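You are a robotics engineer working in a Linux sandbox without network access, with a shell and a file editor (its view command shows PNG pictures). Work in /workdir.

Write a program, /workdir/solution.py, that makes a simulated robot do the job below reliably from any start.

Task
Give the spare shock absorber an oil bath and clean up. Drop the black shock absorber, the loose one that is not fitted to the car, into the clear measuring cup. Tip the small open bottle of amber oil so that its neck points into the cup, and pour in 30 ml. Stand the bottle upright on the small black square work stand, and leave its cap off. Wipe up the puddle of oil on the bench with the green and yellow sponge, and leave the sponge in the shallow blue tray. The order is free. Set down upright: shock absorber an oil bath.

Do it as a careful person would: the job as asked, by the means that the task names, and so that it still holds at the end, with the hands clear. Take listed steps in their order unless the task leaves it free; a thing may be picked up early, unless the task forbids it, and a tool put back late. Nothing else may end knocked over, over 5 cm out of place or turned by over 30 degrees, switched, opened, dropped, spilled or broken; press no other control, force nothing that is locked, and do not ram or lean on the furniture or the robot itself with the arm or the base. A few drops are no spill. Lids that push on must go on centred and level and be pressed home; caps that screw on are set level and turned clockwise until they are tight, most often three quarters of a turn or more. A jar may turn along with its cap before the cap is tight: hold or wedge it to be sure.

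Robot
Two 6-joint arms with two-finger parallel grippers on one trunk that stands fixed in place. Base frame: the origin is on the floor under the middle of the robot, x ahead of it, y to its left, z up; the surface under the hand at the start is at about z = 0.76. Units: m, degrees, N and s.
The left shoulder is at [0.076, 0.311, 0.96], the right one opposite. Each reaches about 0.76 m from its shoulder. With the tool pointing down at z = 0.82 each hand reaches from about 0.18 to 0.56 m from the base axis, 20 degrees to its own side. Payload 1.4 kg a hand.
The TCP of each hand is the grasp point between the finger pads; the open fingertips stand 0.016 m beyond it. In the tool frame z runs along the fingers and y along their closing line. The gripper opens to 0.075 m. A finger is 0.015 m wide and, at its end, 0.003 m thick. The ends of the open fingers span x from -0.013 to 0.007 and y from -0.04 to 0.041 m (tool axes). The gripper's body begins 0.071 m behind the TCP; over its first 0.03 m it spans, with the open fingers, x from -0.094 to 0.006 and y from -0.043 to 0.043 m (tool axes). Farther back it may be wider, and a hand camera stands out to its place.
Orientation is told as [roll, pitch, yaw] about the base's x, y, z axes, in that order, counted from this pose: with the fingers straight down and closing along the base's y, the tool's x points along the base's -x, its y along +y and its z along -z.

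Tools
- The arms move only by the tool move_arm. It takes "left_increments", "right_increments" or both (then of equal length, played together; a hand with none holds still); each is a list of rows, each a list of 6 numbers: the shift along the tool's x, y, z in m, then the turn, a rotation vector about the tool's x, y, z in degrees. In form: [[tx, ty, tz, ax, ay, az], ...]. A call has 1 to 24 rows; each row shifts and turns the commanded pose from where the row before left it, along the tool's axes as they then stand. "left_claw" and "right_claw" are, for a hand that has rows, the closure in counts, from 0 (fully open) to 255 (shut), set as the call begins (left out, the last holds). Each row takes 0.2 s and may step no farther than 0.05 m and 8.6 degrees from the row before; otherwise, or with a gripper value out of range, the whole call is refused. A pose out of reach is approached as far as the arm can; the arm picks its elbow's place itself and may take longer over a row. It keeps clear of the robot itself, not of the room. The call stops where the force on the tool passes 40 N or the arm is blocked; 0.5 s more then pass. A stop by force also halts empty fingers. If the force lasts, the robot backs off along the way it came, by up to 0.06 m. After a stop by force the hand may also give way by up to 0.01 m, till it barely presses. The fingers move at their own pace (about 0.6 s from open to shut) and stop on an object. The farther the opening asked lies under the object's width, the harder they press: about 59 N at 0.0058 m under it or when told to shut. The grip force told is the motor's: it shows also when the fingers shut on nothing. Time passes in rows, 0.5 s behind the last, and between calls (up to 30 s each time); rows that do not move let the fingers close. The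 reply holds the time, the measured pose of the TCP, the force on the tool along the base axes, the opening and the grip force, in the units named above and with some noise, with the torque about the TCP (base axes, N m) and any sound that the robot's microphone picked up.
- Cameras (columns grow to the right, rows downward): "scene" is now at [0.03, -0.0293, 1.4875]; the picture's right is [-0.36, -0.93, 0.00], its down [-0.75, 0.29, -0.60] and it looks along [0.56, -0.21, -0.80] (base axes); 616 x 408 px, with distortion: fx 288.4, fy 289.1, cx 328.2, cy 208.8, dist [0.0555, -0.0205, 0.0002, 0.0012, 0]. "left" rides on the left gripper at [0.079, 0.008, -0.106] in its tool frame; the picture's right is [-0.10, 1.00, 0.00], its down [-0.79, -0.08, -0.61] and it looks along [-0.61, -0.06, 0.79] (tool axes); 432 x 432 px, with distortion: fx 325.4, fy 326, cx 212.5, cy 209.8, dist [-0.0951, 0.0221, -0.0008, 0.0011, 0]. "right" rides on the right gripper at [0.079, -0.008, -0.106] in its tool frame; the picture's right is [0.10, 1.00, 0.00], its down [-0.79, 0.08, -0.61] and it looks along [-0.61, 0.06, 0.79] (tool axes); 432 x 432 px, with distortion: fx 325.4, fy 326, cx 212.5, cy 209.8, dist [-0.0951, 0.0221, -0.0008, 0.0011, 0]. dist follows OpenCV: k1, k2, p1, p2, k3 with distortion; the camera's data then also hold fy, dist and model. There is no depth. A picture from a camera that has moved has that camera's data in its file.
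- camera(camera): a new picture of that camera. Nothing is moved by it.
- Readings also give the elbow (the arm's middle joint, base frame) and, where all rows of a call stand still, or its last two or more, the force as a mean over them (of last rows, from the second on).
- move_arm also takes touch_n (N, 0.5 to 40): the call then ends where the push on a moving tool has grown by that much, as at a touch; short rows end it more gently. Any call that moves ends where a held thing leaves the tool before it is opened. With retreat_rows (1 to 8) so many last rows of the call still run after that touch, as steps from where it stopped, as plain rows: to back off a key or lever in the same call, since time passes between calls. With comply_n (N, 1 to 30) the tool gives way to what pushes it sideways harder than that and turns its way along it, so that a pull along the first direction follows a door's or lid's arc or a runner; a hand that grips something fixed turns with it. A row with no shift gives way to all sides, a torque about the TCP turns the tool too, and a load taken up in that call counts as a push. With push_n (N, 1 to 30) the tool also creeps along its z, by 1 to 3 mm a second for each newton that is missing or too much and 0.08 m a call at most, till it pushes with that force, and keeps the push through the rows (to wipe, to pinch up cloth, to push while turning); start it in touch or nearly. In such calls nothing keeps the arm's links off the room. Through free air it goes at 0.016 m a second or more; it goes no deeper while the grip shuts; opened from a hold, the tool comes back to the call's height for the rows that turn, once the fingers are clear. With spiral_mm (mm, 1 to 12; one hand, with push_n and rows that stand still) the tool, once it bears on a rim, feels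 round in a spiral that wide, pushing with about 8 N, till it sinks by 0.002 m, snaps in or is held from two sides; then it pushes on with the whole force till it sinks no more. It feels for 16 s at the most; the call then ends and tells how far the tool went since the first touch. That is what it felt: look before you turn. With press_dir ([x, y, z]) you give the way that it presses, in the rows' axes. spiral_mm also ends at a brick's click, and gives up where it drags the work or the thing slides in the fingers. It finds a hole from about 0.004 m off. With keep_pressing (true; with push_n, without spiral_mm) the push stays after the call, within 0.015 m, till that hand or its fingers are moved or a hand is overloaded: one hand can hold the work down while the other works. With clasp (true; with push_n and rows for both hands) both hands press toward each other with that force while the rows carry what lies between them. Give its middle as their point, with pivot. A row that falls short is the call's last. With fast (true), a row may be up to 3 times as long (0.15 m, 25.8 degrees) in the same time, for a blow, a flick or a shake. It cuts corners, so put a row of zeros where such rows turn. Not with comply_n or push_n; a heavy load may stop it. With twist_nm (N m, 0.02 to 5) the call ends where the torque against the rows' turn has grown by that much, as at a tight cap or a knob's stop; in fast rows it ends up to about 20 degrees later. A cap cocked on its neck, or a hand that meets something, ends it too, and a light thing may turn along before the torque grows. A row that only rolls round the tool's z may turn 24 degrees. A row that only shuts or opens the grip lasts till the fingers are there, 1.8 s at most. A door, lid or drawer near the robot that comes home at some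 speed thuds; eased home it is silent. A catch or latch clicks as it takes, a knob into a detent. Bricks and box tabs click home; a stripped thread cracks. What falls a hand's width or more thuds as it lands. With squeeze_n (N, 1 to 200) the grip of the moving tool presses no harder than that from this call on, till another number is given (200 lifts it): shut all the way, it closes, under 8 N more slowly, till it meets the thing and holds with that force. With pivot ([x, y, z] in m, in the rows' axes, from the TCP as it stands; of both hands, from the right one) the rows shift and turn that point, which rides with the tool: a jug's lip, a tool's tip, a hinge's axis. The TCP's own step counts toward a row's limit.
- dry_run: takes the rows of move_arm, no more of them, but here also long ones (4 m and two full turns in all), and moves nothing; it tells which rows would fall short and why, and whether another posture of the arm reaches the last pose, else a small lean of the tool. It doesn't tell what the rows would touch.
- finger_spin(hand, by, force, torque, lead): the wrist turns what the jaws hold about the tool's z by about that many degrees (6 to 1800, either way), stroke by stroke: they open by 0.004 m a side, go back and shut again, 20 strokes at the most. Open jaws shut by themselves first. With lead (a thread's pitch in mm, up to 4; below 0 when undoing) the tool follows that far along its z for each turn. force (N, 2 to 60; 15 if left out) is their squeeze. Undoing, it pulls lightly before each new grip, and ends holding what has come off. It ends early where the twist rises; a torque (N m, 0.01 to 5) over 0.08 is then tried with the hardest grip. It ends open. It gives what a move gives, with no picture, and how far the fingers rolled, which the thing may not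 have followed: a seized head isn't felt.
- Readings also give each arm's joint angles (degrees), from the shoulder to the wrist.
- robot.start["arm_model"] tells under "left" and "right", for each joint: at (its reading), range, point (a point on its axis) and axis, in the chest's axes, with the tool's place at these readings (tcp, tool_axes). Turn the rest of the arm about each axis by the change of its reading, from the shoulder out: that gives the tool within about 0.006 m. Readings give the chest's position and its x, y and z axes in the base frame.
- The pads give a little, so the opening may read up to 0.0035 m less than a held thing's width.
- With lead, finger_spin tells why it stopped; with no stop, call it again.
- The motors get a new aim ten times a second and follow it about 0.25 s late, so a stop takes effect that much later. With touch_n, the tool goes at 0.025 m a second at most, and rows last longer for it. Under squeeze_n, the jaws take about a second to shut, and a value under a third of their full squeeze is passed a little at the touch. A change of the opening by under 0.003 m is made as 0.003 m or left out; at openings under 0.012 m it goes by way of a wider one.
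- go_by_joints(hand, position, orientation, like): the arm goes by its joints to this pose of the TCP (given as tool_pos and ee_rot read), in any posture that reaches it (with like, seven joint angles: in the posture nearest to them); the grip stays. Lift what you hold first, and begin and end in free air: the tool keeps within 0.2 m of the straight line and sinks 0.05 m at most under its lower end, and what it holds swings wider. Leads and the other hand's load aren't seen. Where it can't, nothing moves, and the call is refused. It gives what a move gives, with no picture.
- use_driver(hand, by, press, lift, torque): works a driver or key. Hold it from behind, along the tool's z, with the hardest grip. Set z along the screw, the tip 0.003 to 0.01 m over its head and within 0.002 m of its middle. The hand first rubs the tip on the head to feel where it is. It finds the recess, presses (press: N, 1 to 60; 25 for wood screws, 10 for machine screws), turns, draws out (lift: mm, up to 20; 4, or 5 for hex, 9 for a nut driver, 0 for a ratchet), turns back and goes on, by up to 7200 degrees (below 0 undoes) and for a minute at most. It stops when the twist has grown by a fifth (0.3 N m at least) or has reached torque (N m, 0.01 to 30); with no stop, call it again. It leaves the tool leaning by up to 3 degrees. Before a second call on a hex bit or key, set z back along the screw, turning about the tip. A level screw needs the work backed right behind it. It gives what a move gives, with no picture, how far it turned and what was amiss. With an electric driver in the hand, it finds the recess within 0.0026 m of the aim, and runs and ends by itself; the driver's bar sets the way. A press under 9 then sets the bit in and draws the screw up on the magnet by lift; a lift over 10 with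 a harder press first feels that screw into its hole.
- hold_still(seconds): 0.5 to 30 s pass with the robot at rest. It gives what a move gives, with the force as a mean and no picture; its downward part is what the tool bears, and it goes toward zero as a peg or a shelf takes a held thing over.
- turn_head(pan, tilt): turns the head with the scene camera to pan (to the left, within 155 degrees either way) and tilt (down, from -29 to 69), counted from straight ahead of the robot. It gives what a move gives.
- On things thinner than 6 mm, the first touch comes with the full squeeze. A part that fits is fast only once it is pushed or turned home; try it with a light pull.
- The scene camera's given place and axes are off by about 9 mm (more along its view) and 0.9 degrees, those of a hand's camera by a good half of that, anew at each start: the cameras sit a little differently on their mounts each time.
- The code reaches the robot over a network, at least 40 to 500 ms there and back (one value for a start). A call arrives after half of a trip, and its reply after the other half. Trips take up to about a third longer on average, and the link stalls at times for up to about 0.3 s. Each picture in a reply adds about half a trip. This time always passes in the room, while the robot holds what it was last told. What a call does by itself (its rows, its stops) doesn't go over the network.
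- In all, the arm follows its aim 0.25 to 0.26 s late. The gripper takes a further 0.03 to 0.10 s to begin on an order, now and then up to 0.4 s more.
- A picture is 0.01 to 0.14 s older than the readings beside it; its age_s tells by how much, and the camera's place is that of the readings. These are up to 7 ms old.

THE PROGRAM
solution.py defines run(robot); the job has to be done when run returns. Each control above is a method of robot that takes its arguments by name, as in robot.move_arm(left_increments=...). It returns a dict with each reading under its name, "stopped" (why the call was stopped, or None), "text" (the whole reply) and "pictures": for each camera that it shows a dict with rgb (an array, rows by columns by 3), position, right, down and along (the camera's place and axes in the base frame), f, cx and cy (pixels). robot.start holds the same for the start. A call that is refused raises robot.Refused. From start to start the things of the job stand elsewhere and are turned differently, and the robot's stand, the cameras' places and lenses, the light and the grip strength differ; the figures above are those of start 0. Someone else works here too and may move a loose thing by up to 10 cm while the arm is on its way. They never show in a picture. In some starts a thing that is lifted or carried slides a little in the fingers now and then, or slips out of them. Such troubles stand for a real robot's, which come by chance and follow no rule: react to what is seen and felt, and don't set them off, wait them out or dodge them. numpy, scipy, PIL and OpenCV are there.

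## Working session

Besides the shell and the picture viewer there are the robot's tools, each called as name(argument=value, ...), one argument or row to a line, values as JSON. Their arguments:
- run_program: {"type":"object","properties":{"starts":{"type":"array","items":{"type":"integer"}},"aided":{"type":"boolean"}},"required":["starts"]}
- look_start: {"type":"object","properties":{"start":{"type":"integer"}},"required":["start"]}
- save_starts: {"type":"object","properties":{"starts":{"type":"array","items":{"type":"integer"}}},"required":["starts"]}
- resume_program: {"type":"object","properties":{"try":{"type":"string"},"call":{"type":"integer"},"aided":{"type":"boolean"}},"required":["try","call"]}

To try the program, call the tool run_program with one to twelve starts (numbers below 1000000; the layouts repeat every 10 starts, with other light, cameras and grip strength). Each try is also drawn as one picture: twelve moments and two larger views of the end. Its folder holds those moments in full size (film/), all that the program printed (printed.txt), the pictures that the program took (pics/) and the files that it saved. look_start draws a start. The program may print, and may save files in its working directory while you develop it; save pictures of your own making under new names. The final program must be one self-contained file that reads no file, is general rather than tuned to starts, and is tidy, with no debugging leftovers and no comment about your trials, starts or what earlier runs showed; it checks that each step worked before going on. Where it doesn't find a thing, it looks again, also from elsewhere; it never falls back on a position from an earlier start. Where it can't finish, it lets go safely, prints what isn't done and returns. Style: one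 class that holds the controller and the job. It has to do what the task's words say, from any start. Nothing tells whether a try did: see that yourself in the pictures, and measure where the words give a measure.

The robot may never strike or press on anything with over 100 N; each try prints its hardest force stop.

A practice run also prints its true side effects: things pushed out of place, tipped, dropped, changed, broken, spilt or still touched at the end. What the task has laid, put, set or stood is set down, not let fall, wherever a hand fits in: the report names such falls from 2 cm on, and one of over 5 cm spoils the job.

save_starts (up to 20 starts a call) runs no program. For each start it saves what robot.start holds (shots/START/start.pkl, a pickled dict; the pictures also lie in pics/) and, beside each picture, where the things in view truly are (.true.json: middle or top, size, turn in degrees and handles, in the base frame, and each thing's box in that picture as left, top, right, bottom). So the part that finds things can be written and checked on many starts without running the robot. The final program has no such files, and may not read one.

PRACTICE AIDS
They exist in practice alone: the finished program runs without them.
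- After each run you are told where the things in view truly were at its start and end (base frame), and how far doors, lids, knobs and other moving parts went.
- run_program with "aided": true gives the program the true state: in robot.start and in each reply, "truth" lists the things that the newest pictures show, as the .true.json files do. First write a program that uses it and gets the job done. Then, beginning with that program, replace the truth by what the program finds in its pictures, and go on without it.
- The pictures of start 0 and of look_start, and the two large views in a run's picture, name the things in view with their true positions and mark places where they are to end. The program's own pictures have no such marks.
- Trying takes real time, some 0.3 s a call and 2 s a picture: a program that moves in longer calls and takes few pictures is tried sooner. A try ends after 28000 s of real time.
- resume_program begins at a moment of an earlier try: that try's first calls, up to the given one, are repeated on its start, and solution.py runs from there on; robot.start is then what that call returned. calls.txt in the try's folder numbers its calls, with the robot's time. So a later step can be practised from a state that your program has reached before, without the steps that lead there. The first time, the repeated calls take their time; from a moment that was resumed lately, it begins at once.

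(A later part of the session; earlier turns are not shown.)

run_program(
  starts=[240,241,242,243,244,245,246,247,248,249],
)

```text
start 240: the program ran to its end; ended at 338 s after 163 calls; force stops 0; side effects: none; picture: runs/053_start240/film.png
truly, at the start (base frame, m): shock absorber middle [0.368, 0.114, 0.768], turned 28.0 degrees; measuring cup middle [0.504, 0.145, 0.79], turned 62.0 degrees; shock oil bottle middle [0.584, -0.058, 0.814], turned -125.0 degrees; car work stand top [0.62, 0.1, 0.81], turned 180.0 degrees; sponge middle [0.422, -0.133, 0.776]; parts tray middle [0.564, -0.188, 0.77], turned 76.0 degrees; motor wire middle [0.651, -0.412, 0.762], turned -80.0 degrees; battery pack middle [0.655, -0.17, 0.771], turned -94.0 degrees; motor wire middle [0.686, -0.412, 0.762], turned -90.0 degrees; electric motor middle [0.755, -0.32, 0.787], turned -90.0 degrees; battery pack middle [0.725, -0.16, 0.771], turned -87.0 degrees; electric motor middle [0.755, -0.38, 0.787], turned -90.0 degrees; oil bottle cap middle [0.66, -0.02, 0.768], turned -90.0 degrees; charger mode dial middle [0.831, -0.235, 0.81], turned to 0.0 degrees (shut 0.0, open 120.0)
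truly, at the end (base frame, m): shock absorber middle [0.508, 0.144, 0.788], turned 174.0 degrees; measuring cup middle [0.506, 0.145, 0.79], turned 62.0 degrees; shock oil bottle middle [0.62, 0.102, 0.864], turned -70.0 degrees; car work stand top [0.62, 0.1, 0.81], turned 180.0 degrees; sponge middle [0.564, -0.197, 0.78]; parts tray middle [0.563, -0.197, 0.77], turned 76.0 degrees
truly, parts that move: charger mode dial turns from 0 (shut) to 120 (open) degrees: 0 at the start, 0 to 0 on the way, 0 at the end; front left car wheel turns from 0 (shut) to 360 (open) degrees: -0 at the start, -0 to -0 on the way, -0 at the end; front suspension arm turns from 0 (shut) to 6 (open) degrees: -0 at the start, -0 to -0 on the way, -0 at the end; front suspension arm turns from 0 (shut) to 6 (open) degrees: -0 at the start, -0 to -0 on the way, -0 at the end; front right car wheel turns from 0 (shut) to 360 (open) degrees: -0 at the start, -0 to -0 on the way, -0 at the end; right steering hub turns from -18 (shut) to 18 (open) degrees: -0 at the start, -0 to -0 on the way, -0 at the end; left steering hub turns from -18 (shut) to 18 (open) degrees: -0 at the start, -0 to -0 on the way, -0 at the end; charger start key slides from 0 (shut) to 2 (open) mm: -0 at the start, -0 to -0 on the way, -0 at the end
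The cup was last measured at 30.6 ml of oil.

start 241: the program ran to its end; ended at 286 s after 161 calls; force stops 0; side effects: none; picture: runs/053_start241/film.png
truly, at the start (base frame, m): shock absorber middle [0.545, 0.268, 0.768], turned -149.0 degrees; measuring cup middle [0.442, 0.188, 0.79], turned 85.0 degrees; shock oil bottle middle [0.62, 0.008, 0.814], turned 174.0 degrees; car work stand top [0.67, 0.15, 0.81], turned -180.0 degrees; sponge middle [0.434, -0.069, 0.776]; parts tray middle [0.593, -0.101, 0.77], turned -51.0 degrees; motor wire middle [0.736, -0.362, 0.762], turned -90.0 degrees; solder reel middle [0.715, -0.456, 0.772], turned -90.0 degrees; battery pack middle [0.705, -0.12, 0.771], turned -94.0 degrees; electric motor middle [0.805, -0.27, 0.787], turned -90.0 degrees; electric motor middle [0.805, -0.33, 0.787], turned -90.0 degrees; battery pack middle [0.775, -0.11, 0.771], turned -87.0 degrees
truly, at the end (base frame, m): shock absorber middle [0.454, 0.185, 0.793], turned -178.0 degrees; measuring cup middle [0.445, 0.188, 0.79], turned 86.0 degrees; shock oil bottle middle [0.668, 0.149, 0.864], turned -174.0 degrees; car work stand top [0.67, 0.15, 0.81], turned 180.0 degrees; sponge middle [0.584, -0.094, 0.78]; parts tray middle [0.583, -0.095, 0.77], turned -50.0 degrees
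truly, parts that move: front left car wheel turns from 0 (shut) to 360 (open) degrees: -0 at the start, -0 to -0 on the way, -0 at the end; front suspension arm turns from 0 (shut) to 6 (open) degrees: -0 at the start, -0 to -0 on the way, -0 at the end; front suspension arm turns from 0 (shut) to 6 (open) degrees: -0 at the start, -0 to -0 on the way, -0 at the end; front right car wheel turns from 0 (shut) to 360 (open) degrees: -0 at the start, -0 to -0 on the way, -0 at the end; right steering hub turns from -18 (shut) to 18 (open) degrees: -0 at the start, -0 to -0 on the way, -0 at the end; left steering hub turns from -18 (shut) to 18 (open) degrees: -0 at the start, -0 to -0 on the way, -0 at the end; charger mode dial turns from 0 (shut) to 120 (open) degrees: 0 at the start, 0 to 0 on the way, 0 at the end; front suspension arm turns from 0 (shut) to 6 (open) degrees: -0 at the start, -0 to -0 on the way, -0 at the end
The cup was last measured at 29.3 ml of oil.

start 242: the program ran to its end; ended at 534 s after 274 calls; force stops 0; side effects: shock oil tipped; spilled 16 ml or g; something was spilt; picture: runs/053_start242/film.png
truly, at the start (base frame, m): shock absorber middle [0.506, 0.197, 0.768], turned -7.0 degrees; measuring cup middle [0.558, 0.275, 0.79], turned 0.0 degrees; shock oil bottle middle [0.575, -0.028, 0.814], turned 178.0 degrees; car work stand top [0.67, 0.1, 0.81], turned 180.0 degrees; sponge middle [0.421, -0.134, 0.776]; parts tray middle [0.549, -0.167, 0.77], turned -51.0 degrees; motor wire middle [0.701, -0.412, 0.762], turned -80.0 degrees; battery pack middle [0.705, -0.17, 0.771], turned -94.0 degrees; motor wire middle [0.736, -0.412, 0.762], turned -90.0 degrees; battery pack middle [0.775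, -0.16, 0.771], turned -87.0 degrees; electric motor middle [0.805, -0.32, 0.787], turned -90.0 degrees; electric motor middle [0.805, -0.38, 0.787], turned -90.0 degrees; oil bottle cap middle [0.71, -0.02, 0.768], turned -90.0 degrees; car work stand middle [0.67, 0.1, 0.785], turned -90.0 degrees
truly, at the end (base frame, m): shock absorber middle [0.571, 0.275, 0.794], turned -157.0 degrees; measuring cup middle [0.561, 0.275, 0.79], turned 0.0 degrees; shock oil bottle middle [0.575, 0.067, 0.782], turned 174.0 degrees; car work stand top [0.67, 0.1, 0.81], turned 180.0 degrees; sponge middle [0.543, -0.162, 0.78]; parts tray middle [0.544, -0.162, 0.77], turned -52.0 degrees
truly, parts that move: front left car wheel turns from 0 (shut) to 360 (open) degrees: -0 at the start, -0 to -0 on the way, -0 at the end; front suspension arm turns from 0 (shut) to 6 (open) degrees: -0 at the start, -0 to -0 on the way, -0 at the end; left steering hub turns from -18 (shut) to 18 (open) degrees: -0 at the start, -0 to -0 on the way, -0 at the end; front suspension arm turns from 0 (shut) to 6 (open) degrees: -0 at the start, -0 to -0 on the way, -0 at the end; front right car wheel turns from 0 (shut) to 360 (open) degrees: -0 at the start, -0 to -0 on the way, -0 at the end; right steering hub turns from -18 (shut) to 18 (open) degrees: -0 at the start, -0 to -0 on the way, -0 at the end; kitchen scale tare button slides from 0 (shut) to 2 (open) mm: -0 at the start, -0 to -0 on the way, -0 at the end; charger mode dial turns from 0 (shut) to 120 (open) degrees: 0 at the start, 0 to 0 on the way, 0 at the end
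pour: the bottle slipped from the fingers
pour: the bottle is not where it was expected
pour: there is no free way to take the bottle
pour: the bottle is not where it was expected
pour: the bottle is not where it was expected
pour: the bottle is not where it was expected
stand_bottle: the bottle is not where it was expected
stand_bottle: the fingers missed the bottle
stand_bottle: the fingers missed the bottle
stand_bottle: the fingers missed the bottle
stand_bottle: the bottle is not where it was expected
stand_bottle: the bottle is not where it was expected
The cup was last measured at 0.0 ml of oil.
Not done: the cup does not hold 30 ml of oil.
Not done: the bottle is not on the work stand.

start 243: the program ran to its end; ended at 261 s after 154 calls; force stops 0; side effects: none; picture: runs/053_start243/film.png
truly, at the start (base frame, m): shock absorber middle [0.381, 0.145, 0.768], turned 108.0 degrees; measuring cup middle [0.497, 0.216, 0.79], turned -168.0 degrees; shock oil bottle middle [0.521, 0.111, 0.814], turned -24.0 degrees; car work stand top [0.62, 0.1, 0.81], turned 180.0 degrees; sponge middle [0.428, -0.181, 0.776]; parts tray middle [0.555, -0.15, 0.77], turned -167.0 degrees; battery pack middle [0.655, -0.17, 0.771], turned -94.0 degrees; solder reel middle [0.665, -0.506, 0.772], turned -90.0 degrees; electric motor middle [0.755, -0.32, 0.787], turned -90.0 degrees; battery pack middle [0.725, -0.16, 0.771], turned -87.0 degrees; electric motor middle [0.755, -0.38, 0.787], turned -90.0 degrees; oil bottle cap middle [0.66, -0.02, 0.768], turned -90.0 degrees; car work stand middle [0.62, 0.1, 0.785], turned -90.0 degrees; charger mode dial middle [0.831, -0.235, 0.81], turned to 0.0 degrees (shut 0.0, open 120.0)
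truly, at the end (base frame, m): shock absorber middle [0.508, 0.215, 0.793], turned 7.0 degrees; measuring cup middle [0.498, 0.217, 0.79], turned -168.0 degrees; shock oil bottle middle [0.617, 0.103, 0.864], turned -60.0 degrees; car work stand top [0.62, 0.1, 0.81], turned -180.0 degrees; sponge middle [0.551, -0.147, 0.78]; parts tray middle [0.552, -0.148, 0.77], turned -169.0 degrees
truly, parts that move: charger mode dial turns from 0 (shut) to 120 (open) degrees: 0 at the start, 0 to 0 on the way, 0 at the end; front left car wheel turns from 0 (shut) to 360 (open) degrees: -0 at the start, -0 to -0 on the way, -0 at the end; front suspension arm turns from 0 (shut) to 6 (open) degrees: -0 at the start, -0 to -0 on the way, -0 at the end; left steering hub turns from -18 (shut) to 18 (open) degrees: -0 at the start, -0 to -0 on the way, -0 at the end; front suspension arm turns from 0 (shut) to 6 (open) degrees: -0 at the start, -0 to -0 on the way, -0 at the end; right steering hub turns from -18 (shut) to 18 (open) degrees: -0 at the start, -0 to -0 on the way, -0 at the end; front right car wheel turns from 0 (shut) to 360 (open) degrees: -0 at the start, -0 to -0 on the way, -0 at the end; kitchen scale tare button slides from 0 (shut) to 2 (open) mm: -0 at the start, -0 to -0 on the way, -0 at the end
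The cup was last measured at 29.0 ml of oil.

start 244: the program ran to its end; ended at 304 s after 163 calls; force stops 0; side effects: none; picture: runs/053_start244/film.png
truly, at the start (base frame, m): shock absorber middle [0.467, 0.166, 0.768], turned 20.0 degrees; measuring cup middle [0.585, 0.138, 0.79], turned -154.0 degrees; shock oil bottle middle [0.64, -0.057, 0.814], turned -15.0 degrees; car work stand top [0.72, 0.05, 0.81], turned 180.0 degrees; sponge middle [0.466, -0.14, 0.776]; parts tray middle [0.621, -0.187, 0.77], turned 110.0 degrees; battery pack middle [0.755, -0.22, 0.771], turned -94.0 degrees; oil bottle cap middle [0.76, -0.07, 0.768], turned -90.0 degrees
truly, at the end (base frame, m): shock absorber middle [0.595, 0.135, 0.793], turned -171.0 degrees; measuring cup middle [0.586, 0.138, 0.79], turned -154.0 degrees; shock oil bottle middle [0.715, 0.054, 0.864], turned 15.0 degrees; car work stand top [0.72, 0.05, 0.81], turned 180.0 degrees; sponge middle [0.616, -0.176, 0.78]; parts tray middle [0.615, -0.177, 0.77], turned 108.0 degrees
truly, parts that move: front left car wheel turns from 0 (shut) to 360 (open) degrees: -0 at the start, -0 to -0 on the way, -0 at the end; front suspension arm turns from 0 (shut) to 6 (open) degrees: -0 at the start, -0 to -0 on the way, -0 at the end; front suspension arm turns from 0 (shut) to 6 (open) degrees: -0 at the start, -0 to -0 on the way, -0 at the end; right steering hub turns from -18 (shut) to 18 (open) degrees: -0 at the start, -0 to -0 on the way, -0 at the end; front right car wheel turns from 0 (shut) to 360 (open) degrees: -0 at the start, -0 to -0 on the way, -0 at the end; left steering hub turns from -18 (shut) to 18 (open) degrees: -0 at the start, -0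 to -0 on the way, -0 at the end; charger mode dial turns from 0 (shut) to 120 (open) degrees: 0 at the start, 0 to 0 on the way, 0 at the end; charger start key slides from 0 (shut) to 2 (open) mm: -0 at the start, -0 to -0 on the way, -0 at the end
The cup was last measured at 30.6 ml of oil.

start 245: the program ran to its end; ended at 261 s after 162 calls; force stops 0; side effects: none; picture: runs/053_start245/film.png
truly, at the start (base frame, m): shock absorber middle [0.473, 0.273, 0.768], turned -126.0 degrees; measuring cup middle [0.614, 0.314, 0.79], turned 127.0 degrees; shock oil bottle middle [0.655, 0.027, 0.814], turned -92.0 degrees; car work stand top [0.72, 0.15, 0.81], turned 180.0 degrees; sponge middle [0.547, -0.027, 0.776]; parts tray middle [0.632, -0.148, 0.77], turned 164.0 degrees; solder reel middle [0.765, -0.456, 0.772], turned -90.0 degrees; battery pack middle [0.755, -0.12, 0.771], turned -94.0 degrees
truly, at the end (base frame, m): shock absorber middle [0.624, 0.314, 0.793], turned 33.0 degrees; measuring cup middle [0.614, 0.314, 0.79], turned 127.0 degrees; shock oil bottle middle [0.721, 0.15, 0.864], turned -80.0 degrees; car work stand top [0.72, 0.15, 0.81], turned -180.0 degrees; sponge middle [0.632, -0.137, 0.78]; parts tray middle [0.632, -0.138, 0.77], turned 161.0 degrees
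truly, parts that move: front left car wheel turns from 0 (shut) to 360 (open) degrees: -0 at the start, -0 to -0 on the way, -0 at the end; front suspension arm turns from 0 (shut) to 6 (open) degrees: -0 at the start, -0 to -0 on the way, -0 at the end; front suspension arm turns from 0 (shut) to 6 (open) degrees: -0 at the start, -0 to -0 on the way, -0 at the end; front right car wheel turns from 0 (shut) to 360 (open) degrees: -0 at the start, -0 to -0 on the way, -0 at the end; right steering hub turns from -18 (shut) to 18 (open) degrees: -0 at the start, -0 to -0 on the way, -0 at the end; left steering hub turns from -18 (shut) to 18 (open) degrees: -0 at the start, -0 to -0 on the way, -0 at the end; charger mode dial turns from 0 (shut) to 120 (open) degrees: 0 at the start, 0 to 0 on the way, 0 at the end; front suspension arm turns from 0 (shut) to 6 (open) degrees: -0 at the start, -0 to -0 on the way, -0 at the end
The cup was last measured at 30.4 ml of oil.

start 246: the program ran to its end; ended at 331 s after 182 calls; force stops 0; side effects: none; picture: runs/053_start246/film.png
truly, at the start (base frame, m): shock absorber middle [0.466, 0.08, 0.768], turned -9.0 degrees; measuring cup middle [0.569, 0.163, 0.79], turned 62.0 degrees; shock oil bottle middle [0.652, -0.041, 0.814], turned 143.0 degrees; car work stand top [0.72, 0.05, 0.81], turned 180.0 degrees; sponge middle [0.482, -0.202, 0.776]; parts tray middle [0.653, -0.199, 0.77], turned 38.0 degrees
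truly, at the end (base frame, m): shock absorber middle [0.579, 0.16, 0.793], turned 154.0 degrees; measuring cup middle [0.57, 0.163, 0.79], turned 62.0 degrees; shock oil bottle middle [0.716, 0.051, 0.864], turned 162.0 degrees; car work stand top [0.72, 0.05, 0.81], turned 180.0 degrees; sponge middle [0.647, -0.205, 0.78]; parts tray middle [0.646, -0.203, 0.77], turned 40.0 degrees
truly, parts that move: front left car wheel turns from 0 (shut) to 360 (open) degrees: -0 at the start, -0 to -0 on the way, -0 at the end; left steering hub turns from -18 (shut) to 18 (open) degrees: -0 at the start, -0 to -0 on the way, -0 at the end; front suspension arm turns from 0 (shut) to 6 (open) degrees: -0 at the start, -0 to -0 on the way, -0 at the end; front suspension arm turns from 0 (shut) to 6 (open) degrees: -0 at the start, -0 to -0 on the way, -0 at the end; right steering hub turns from -18 (shut) to 18 (open) degrees: -0 at the start, -0 to -0 on the way, -0 at the end; front right car wheel turns from 0 (shut) to 360 (open) degrees: -0 at the start, -0 to -0 on the way, -0 at the end; charger mode dial turns from 0 (shut) to 120 (open) degrees: 0 at the start, 0 to 0 on the way, 0 at the end; front suspension arm turns from 0 (shut) to 6 (open) degrees: -0 at the start, -0 to -0 on the way, -0 at the end
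bathe_shock: the shock is not where it was expected
The cup was last measured at 29.2 ml of oil.

start 247: the program ran to its end; ended at 294 s after 149 calls; force stops 0; side effects: none; picture: runs/053_start247/film.png
truly, at the start (base frame, m): shock absorber middle [0.379, 0.201, 0.768], turned 53.0 degrees; measuring cup middle [0.49, 0.159, 0.79], turned -122.0 degrees; shock oil bottle middle [0.508, -0.114, 0.814], turned -109.0 degrees; car work stand top [0.62, 0.1, 0.81], turned 180.0 degrees; sponge middle [0.389, -0.087, 0.776]; parts tray middle [0.458, -0.22, 0.77], turned -108.0 degrees; car work stand middle [0.62, 0.1, 0.785], turned -90.0 degrees
truly, at the end (base frame, m): shock absorber middle [0.5, 0.157, 0.793], turned -180.0 degrees; measuring cup middle [0.492, 0.159, 0.79], turned -122.0 degrees; shock oil bottle middle [0.617, 0.099, 0.864], turned -56.0 degrees; car work stand top [0.62, 0.1, 0.81], turned 180.0 degrees; sponge middle [0.456, -0.228, 0.78]; parts tray middle [0.456, -0.228, 0.77], turned -108.0 degrees
truly, parts that move: front left car wheel turns from 0 (shut) to 360 (open) degrees: -0 at the start, -0 to -0 on the way, -0 at the end; left steering hub turns from -18 (shut) to 18 (open) degrees: -0 at the start, -0 to -0 on the way, -0 at the end; front suspension arm turns from 0 (shut) to 6 (open) degrees: -0 at the start, -0 to -0 on the way, -0 at the end; front suspension arm turns from 0 (shut) to 6 (open) degrees: -0 at the start, -0 to -0 on the way, -0 at the end; right steering hub turns from -18 (shut) to 18 (open) degrees: -0 at the start, -0 to -0 on the way, -0 at the end; front right car wheel turns from 0 (shut) to 360 (open) degrees: -0 at the start, -0 to -0 on the way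, -0 at the end; charger mode dial turns from 0 (shut) to 120 (open) degrees: 0 at the start, 0 to 0 on the way, 0 at the end; charger start key slides from 0 (shut) to 2 (open) mm: -0 at the start, -0 to -0 on the way, -0 at the end
The cup was last measured at 29.4 ml of oil.

start 248: the program ran to its end; ended at 276 s after 162 calls; force stops 0; side effects: none; picture: runs/053_start248/film.png
truly, at the start (base frame, m): shock absorber middle [0.387, 0.299, 0.768], turned -100.0 degrees; measuring cup middle [0.494, 0.248, 0.79], turned -74.0 degrees; shock oil bottle middle [0.565, 0.025, 0.814], turned -147.0 degrees; car work stand top [0.62, 0.15, 0.81], turned 180.0 degrees; sponge middle [0.436, -0.04, 0.776]; parts tray middle [0.52, -0.2, 0.77], turned -157.0 degrees; motor wire middle [0.651, -0.362, 0.762], turned -80.0 degrees; battery pack middle [0.655, -0.12, 0.771], turned -94.0 degrees; electric motor middle [0.755, -0.33, 0.787], turned -90.0 degrees; electric motor middle [0.755, -0.27, 0.787], turned -90.0 degrees; battery pack middle [0.725, -0.11, 0.771], turned -87.0 degrees; car work stand middle [0.62, 0.15, 0.785], turned -90.0 degrees; soldering iron middle [0.75, -0.488, 0.794], turned -90.0 degrees; soldering iron rest middle [0.75, -0.52, 0.781], turned -90.0 degrees; white-rimmed spare wheel middle [0.66, -0.63, 0.774], turned -90.0 degrees; oil bottle cap middle [0.66, 0.03, 0.768], turned -90.0 degrees
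truly, at the end (base frame, m): shock absorber middle [0.508, 0.248, 0.793], turned -153.0 degrees; measuring cup middle [0.499, 0.247, 0.79], turned -74.0 degrees; shock oil bottle middle [0.618, 0.148, 0.864], turned -122.0 degrees; car work stand top [0.62, 0.15, 0.81], turned 180.0 degrees; sponge middle [0.513, -0.2, 0.78]; parts tray middle [0.513, -0.2, 0.77], turned -159.0 degrees
truly, parts that move: front left car wheel turns from 0 (shut) to 360 (open) degrees: -0 at the start, -0 to -0 on the way, -0 at the end; left steering hub turns from -18 (shut) to 18 (open) degrees: -0 at the start, -0 to -0 on the way, -0 at the end; front suspension arm turns from 0 (shut) to 6 (open) degrees: -0 at the start, -0 to -0 on the way, -0 at the end; front suspension arm turns from 0 (shut) to 6 (open) degrees: -0 at the start, -0 to -0 on the way, -0 at the end; right steering hub turns from -18 (shut) to 18 (open) degrees: -0 at the start, -0 to -0 on the way, -0 at the end; front right car wheel turns from 0 (shut) to 360 (open) degrees: -0 at the start, -0 to -0 on the way, -0 at the end; charger mode dial turns from 0 (shut) to 120 (open) degrees: 0 at the start, 0 to 0 on the way, 0 at the end; charger start key slides from 0 (shut) to 2 (open) mm: -0 at the start, -0 to -0 on the way, -0 at the end
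bathe_shock: the shock is not where it was expected
The cup was last measured at 30.2 ml of oil.

start 249: the program ran to its end; ended at 348 s after 187 calls; force stops 0; side effects: none; picture: runs/053_start249/film.png
truly, at the start (base frame, m): shock absorber middle [0.436, 0.103, 0.768], turned -36.0 degrees; measuring cup middle [0.537, 0.173, 0.79], turned 72.0 degrees; shock oil bottle middle [0.635, -0.054, 0.814], turned -162.0 degrees; car work stand top [0.67, 0.05, 0.81], turned 180.0 degrees; sponge middle [0.426, -0.165, 0.776]; parts tray middle [0.592, -0.305, 0.77], turned 67.0 degrees
truly, at the end (base frame, m): shock absorber middle [0.55, 0.171, 0.794], turned 171.0 degrees; measuring cup middle [0.539, 0.173, 0.79], turned 72.0 degrees; shock oil bottle middle [0.665, 0.052, 0.864], turned 173.0 degrees; car work stand top [0.67, 0.05, 0.81], turned -180.0 degrees; sponge middle [0.589, -0.313, 0.781]; parts tray middle [0.588, -0.313, 0.77], turned 68.0 degrees
truly, parts that move: front left car wheel turns from 0 (shut) to 360 (open) degrees: -0 at the start, -0 to -0 on the way, -0 at the end; front suspension arm turns from 0 (shut) to 6 (open) degrees: -0 at the start, -0 to -0 on the way, -0 at the end; front suspension arm turns from 0 (shut) to 6 (open) degrees: -0 at the start, -0 to -0 on the way, -0 at the end; front right car wheel turns from 0 (shut) to 360 (open) degrees: -0 at the start, -0 to -0 on the way, -0 at the end; right steering hub turns from -18 (shut) to 18 (open) degrees: -0 at the start, -0 to -0 on the way, -0 at the end; left steering hub turns from -18 (shut) to 18 (open) degrees: -0 at the start, -0 to -0 on the way, -0 at the end; charger mode dial turns from 0 (shut) to 120 (open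) degrees: 0 at the start, 0 to 0 on the way, 0 at the end; front suspension arm turns from 0 (shut) to 6 (open) degrees: -0 at the start, -0 to -0 on the way, -0 at the end
bathe_shock: the shock is not where it was expected
The cup was last measured at 30.4 ml of oil.
```

View /workdir/runs/053_start242/film.png

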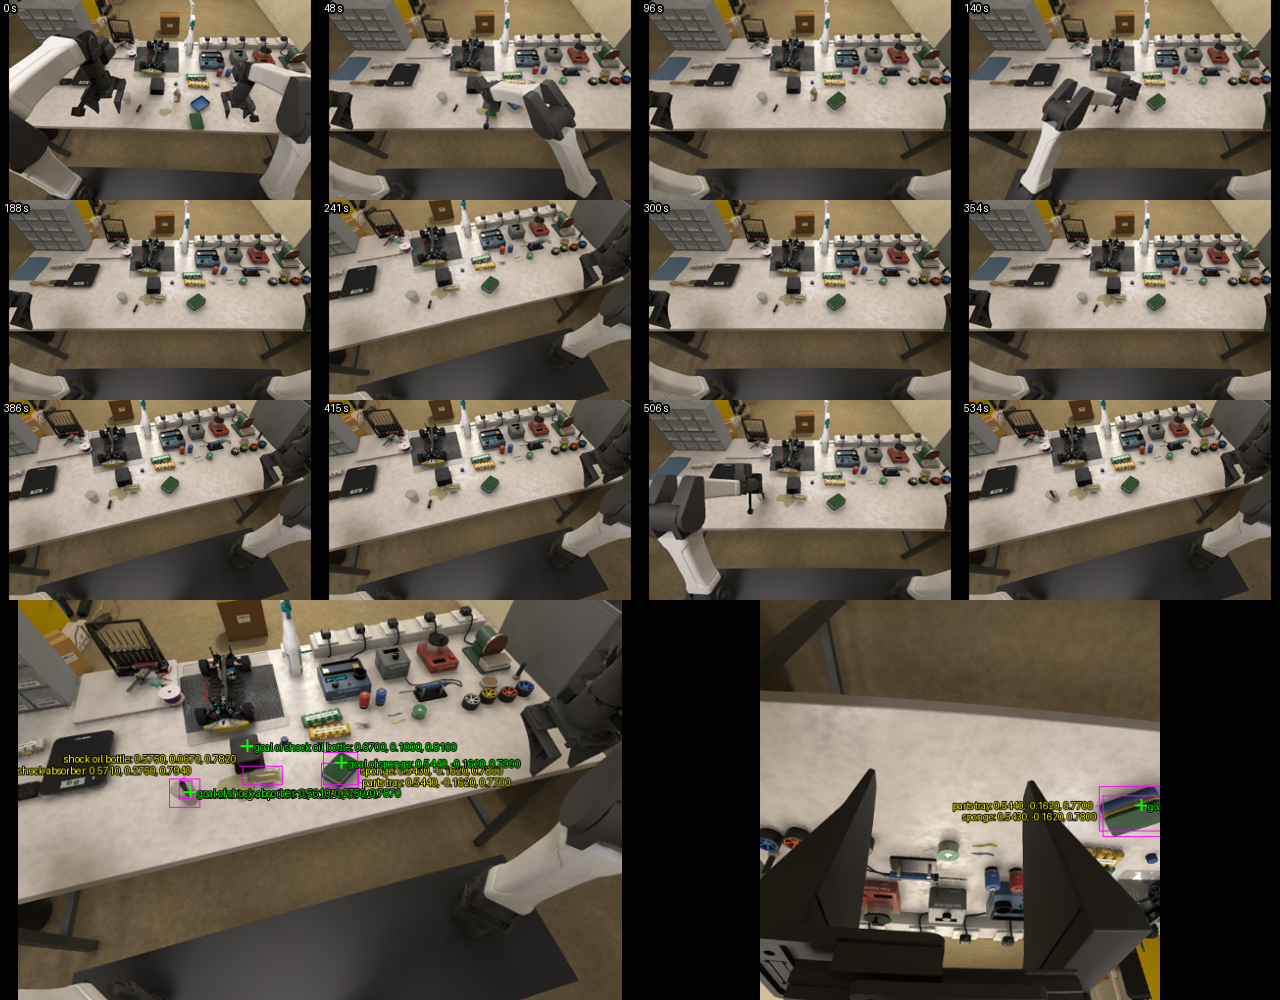

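```bash
cd /workdir && cut -c1-220 runs/053_start242/calls.txt | sed -n 95,150p; ls runs/053_start242/pics | grep png | wc -l
```

```text
95 188.2 s camera
96 189.7 s turn_head
97 189.8 s camera
98 191.4 s turn_head
99 191.6 s camera
100 195.2 s move_arm
101 195.4 s camera
102 199.1 s move_arm
103 202.9 s move_arm
104 203.1 s camera
105 207.2 s move_arm
106 212.7 s move_arm
107 212.8 s camera
108 215.2 s move_arm
109 220.6 s move_arm
110 221.9 s turn_head
111 222.1 s camera
112 223.6 s turn_head
113 223.8 s camera
114 225.4 s turn_head
115 225.6 s camera
116 229.3 s move_arm
117 229.4 s camera
118 233.2 s move_arm
119 237.0 s move_arm
120 237.2 s camera
121 241.3 s move_arm
122 245.6 s move_arm
123 245.7 s camera
124 250.2 s move_arm
125 251.6 s turn_head
126 251.7 s camera
127 253.2 s turn_head
128 253.4 s camera
129 257.8 s move_arm
130 257.9 s camera
131 262.5 s move_arm
132 262.6 s camera
133 264.7 s move_arm
134 268.9 s move_arm
135 270.3 s turn_head
136 270.4 s camera
137 271.9 s turn_head
138 272.1 s camera
139 276.5 s move_arm
140 276.6 s camera
141 281.1 s move_arm
142 282.4 s turn_head
143 282.5 s camera
144 287.0 s move_arm
145 287.1 s camera
146 291.7 s move_arm
147 291.8 s camera
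148 294.1 s move_arm
149 298.3 s move_arm
150 299.5 s turn_head
93
```

```bash
cd /workdir && ls runs/053_start242/ runs/053_start242/film; cut -c1-220 runs/053_start242/calls.txt | sed -n 62,96p; cat src/30_motion.py
```

```text
runs/053_start242/:
calls.txt
film
film.png
pics
printed.txt
solution.py

runs/053_start242/film:
00_0s.png
01_48s.png
02_96s.png
03_140s.png
04_188s.png
05_241s.png
06_300s.png
07_354s.png
08_386s.png
09_415s.png
10_506s.png
11_534s.png
62 127.8 s move_arm
63 128.0 s camera
64 131.5 s move_arm
65 131.6 s camera
66 133.7 s move_arm
67 133.8 s camera
68 135.8 s move_arm
69 136.9 s move_arm
70 139.6 s move_arm
71 141.4 s move_arm
72 141.6 s camera
73 144.3 s move_arm
74 145.6 s move_arm
75 147.4 s move_arm
76 152.1 s move_arm
77 153.2 s turn_head
78 153.4 s camera
79 154.9 s turn_head
80 155.1 s camera
81 156.7 s turn_head
82 156.9 s camera
83 160.6 s move_arm
84 160.7 s camera
85 164.4 s move_arm
86 168.3 s move_arm
87 168.5 s camera
88 172.7 s move_arm
89 178.2 s move_arm
90 179.0 s move_arm
91 179.2 s camera
92 181.3 s move_arm
93 186.7 s move_arm
94 188.1 s turn_head
95 188.2 s camera
96 189.7 s turn_head
    # ---------------------------------------------------------------- motion

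    def load(self, side):
        return next((name for name, holder in self.holder.items() if holder == side), None)

    def holds(self, side, name):
        return GRIPS[name][0] < self.opening(side) < GRIPS[name][1] and self.reading[side + "_grip_force"] > 2.5

    def send(self, side, poses, **options):
        """Play poses in the robot's own reckoning, one row each unless they lie too far apart."""
        poses = list(poses)
        while poses:
            part = [self.command[side]]
            while poses and len(part) <= 24:
                step = np.linalg.inv(part[-1]) @ poses[0]
                count = 1 + int(max(length(place(step)) / .049, length(rotvec(step)) / 8.5))
                part.append(poses.pop(0) if count == 1 else self.line(part[-1], poses[0], count)[0])
            steps = np.linalg.inv(part[:-1]) @ part[1:]
            rows = np.c_[place(steps), rotvec(steps)].tolist()
            self.reading = self.robot.move_arm(**{side + "_increments": rows}, **options)
            stopped, name = self.reading["stopped"], self.load(side)
            short = "out of reach" in self.reading["text"]
            self.command[side] = self.read_pose(side) if stopped or short else part[-1]
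            self.note("sent", side, np.array(part[1:]))
            if name and not self.holds(side, name):
                self.set_free(name)
                raise RuntimeError(f"the {name} slipped from the fingers")
            if stopped and "left the tool" in stopped:
                poses = part[1 + int(re.search(r"row (\d+)", stopped)[1]):] + poses
            elif stopped or short:
                raise RuntimeError(f"the {side} arm was stopped: {stopped or 'out of reach'}")

    def grip(self, side, opening, squeeze=200):
        claw = int(np.clip(255 * (1 - opening / OPEN), 0, 255))
        self.send(side, self.command[side][None], squeeze_n=squeeze, **{side + "_claw": claw})

    def drive(self, side, postures, rest=1):
        """Play true joint angles, one row each, leading each joint by what its friction holds back."""
        q = self.joints(side)
        sag = SAG + (self.load(side) == "bottle") * BOTTLE_SAG
        lead = np.clip(self.inverse(side, self.command[side]) - q, sag - 3 * FRICTION, sag + 3 * FRICTION)
        rows = []
        for aim in postures - self.offsets(side):
            step, q = aim - q, aim
            lead = np.where(step > 0, np.maximum(lead, np.minimum(lead + 5 * step, sag + FRICTION)),
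                            np.minimum(lead, np.maximum(lead + 5 * step, sag - FRICTION)))
            rows.append(np.clip(q + lead, JOINT_LOW - ELBOW_RESERVE, JOINT_HIGH))
        self.lead[side] = lead
        self.send(side, self.forward(side, np.array(rows + rows[-1:] * rest)))

    def rebase(self, side):
        """An arm at rest in free air shows what it is told, give or take friction; a brush may have changed that."""
        told = self.forward(side, self.joints(side) + self.lead[side])
        gap = np.linalg.inv(told) @ self.command[side]
        excess = max(1, length(place(gap)) / 0.013, length(rotvec(gap)) / 2.4)
        if excess > 1: self.note("rebased", place(gap), rotvec(gap))
        self.command[side] = told @ nudge(np.r_[place(gap), rotvec(gap)] / excess)

    @staticmethod
    def line(start, goal, count=12):
        share = np.arange(1, count + 1)[:, None] / count
        return (shift(share * (place(goal) - place(start))) @ start
                @ turn(share * rotvec(np.linalg.inv(start) @ goal)))

    def follow(self, side, path, pace=1.0):
        """Move through a dense run of poses, starting and ending gently."""
        path = np.r_[[self.tool(side)], path]
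        postures = np.clip(self.inverse(side, path), JOINT_LOW - ELBOW_RESERVE, JOINT_HIGH)
        steps = np.linalg.inv(path[:-1]) @ path[1:]
        rows = np.max([length(place(steps)) / .036, length(rotvec(steps)) / 6.3,
                       np.abs(np.diff(postures, axis=0)).max(1) / 9], axis=0) / pace
        run = np.r_[0, np.cumsum(rows + 1e-6)]
        clock = np.linspace(0, 1, int(run[-1]) + 3)[1:]
        at = run[-1] * (clock - 0.25 * np.sin(2 * np.pi * clock) / (2 * np.pi))
        self.drive(side, np.stack([np.interp(at, run, joint) for joint in postures.T], -1))

    def move(self, side, goal, pace=0.5):
        self.follow(side, self.line(self.tool(side), goal), pace)

    def press(self, side, goal, force):
        """Bear straight down with the fingertips: each soft joint is led by what that force bends it."""
        start, q = self.tool(side), self.inverse(side, goal)
        heights = place(self.forward(side, q + np.eye(7, 6)) @ along(Z, 0.016))[:, 2]
        levers = np.degrees(heights[6] - heights[:6])
        self.move(side, self.forward(side, q + force * levers * SOFTNESS), 0.15)
        self.move(side, start, 0.4)

    def settle(self, side, goal, within=0.002):
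        for _ in range(3):
            if length(place(self.tool(side)) - place(goal)) < within:
                break
            self.drive(side, self.inverse(side, goal)[None])

    def travel(self, side, goal):
        """Go to a pose in free air, over whatever stands on the way or might have been put there.

        The open bottle is carried upright and no higher than need be; it tilts only on the spot.
        """
        start, name = self.tool(side), self.load(side)
        ends, climb = np.array([start, goal]), np.zeros(31)
        if name == "bottle":
            climb[[0, -1]] = ends[:, 2, 3] - ends[:, 2, 3].min()
            first, last = along(Z, -climb[[0, -1]]) @ self.upright(ends)
            path = np.r_[[first], self.line(first, last, 30)]
        else:
            path = self.forward(side, np.linspace(*self.inverse(side, ends), 31))
        balls = self.balls(self.opening(side), name)
        lowest = (apply(path, balls[:, :3])[..., 2] - balls[:, 3]).min(1) - BENCH
        apart = length(place(path)[:, None, :2] - place(path)[None, :, :2])
        cruise = 0.04 if name else np.clip(1.5 * np.minimum(apart[0], apart[-1]), 0.04, MOUTH + 0.02)
        need = np.max([0.02 - self.room(path, balls, beside=0.02), cruise - lowest, climb], 0)
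        raised = self.eased(side, along(Z, (need - apart).max(1)) @ path)
        self.follow(side, np.r_[self.line(start, raised[0], 3), raised[1:], self.line(raised[-1], goal, 3)],
                    0.7 if name == "bottle" else 1.0)
        self.rebase(side)
        if length(place(self.tool(side)) - place(goal)) > 0.03:
            raise RuntimeError(f"the {side} arm was held back")

    def upright(self, poses):
        """Poses of the left tool, turned on the spot so that the bottle is as upright as the joints allow."""
        axes = (poses @ np.linalg.inv(self.grasp_of("bottle")))[:, :3, 2]
        tilts = np.degrees(np.arctan2(length(axes[:, :2]), axes[:, 2]))
        tips = np.multiply.outer(np.linspace(-1, 0, 15), tilts[:, None] * about(Z, heading(axes))[:, :3, 1])
        options = shift(place(poses)) @ turn(tips) @ shift(-place(poses)) @ poses
        return options[np.minimum(self.slack("left", options), 10).argmax(0), np.arange(len(poses))]

    def eased(self, side, poses):
        """The poses, with the fingers tipped outward as far as it takes to bring them within reach."""
        outward = about(Z, heading(place(poses) - self.shoulder[side]))[..., :3, 1]
        tips = np.multiply.outer(np.arange(0, -31, -1.5), outward)
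        options = shift(place(poses)) @ turn(tips) @ shift(-place(poses)) @ poses
        reached = self.inverse(side, options)[..., 2] > JOINT_LOW[2] + 10
        return np.take_along_axis(options, reached.argmax(0)[None, ..., None, None], 0)[0]

    def park(self, side):
        goal = shift([0.25, 0.5 if side == "left" else -0.5, 1.03]) @ hand(0, 10)
        if self.load(side) == "bottle":
            goal = shift([0.48, 0.48, 0.83]) @ about(Z, 15.0) @ self.grasp_of("bottle")
        if length(place(self.tool(side)) - place(goal)) > 0.04:
            self.travel(side, goal)

    def rise(self, side, height):
        self.move(side, self.eased(side, along(Z, height) @ self.tool(side)))
```

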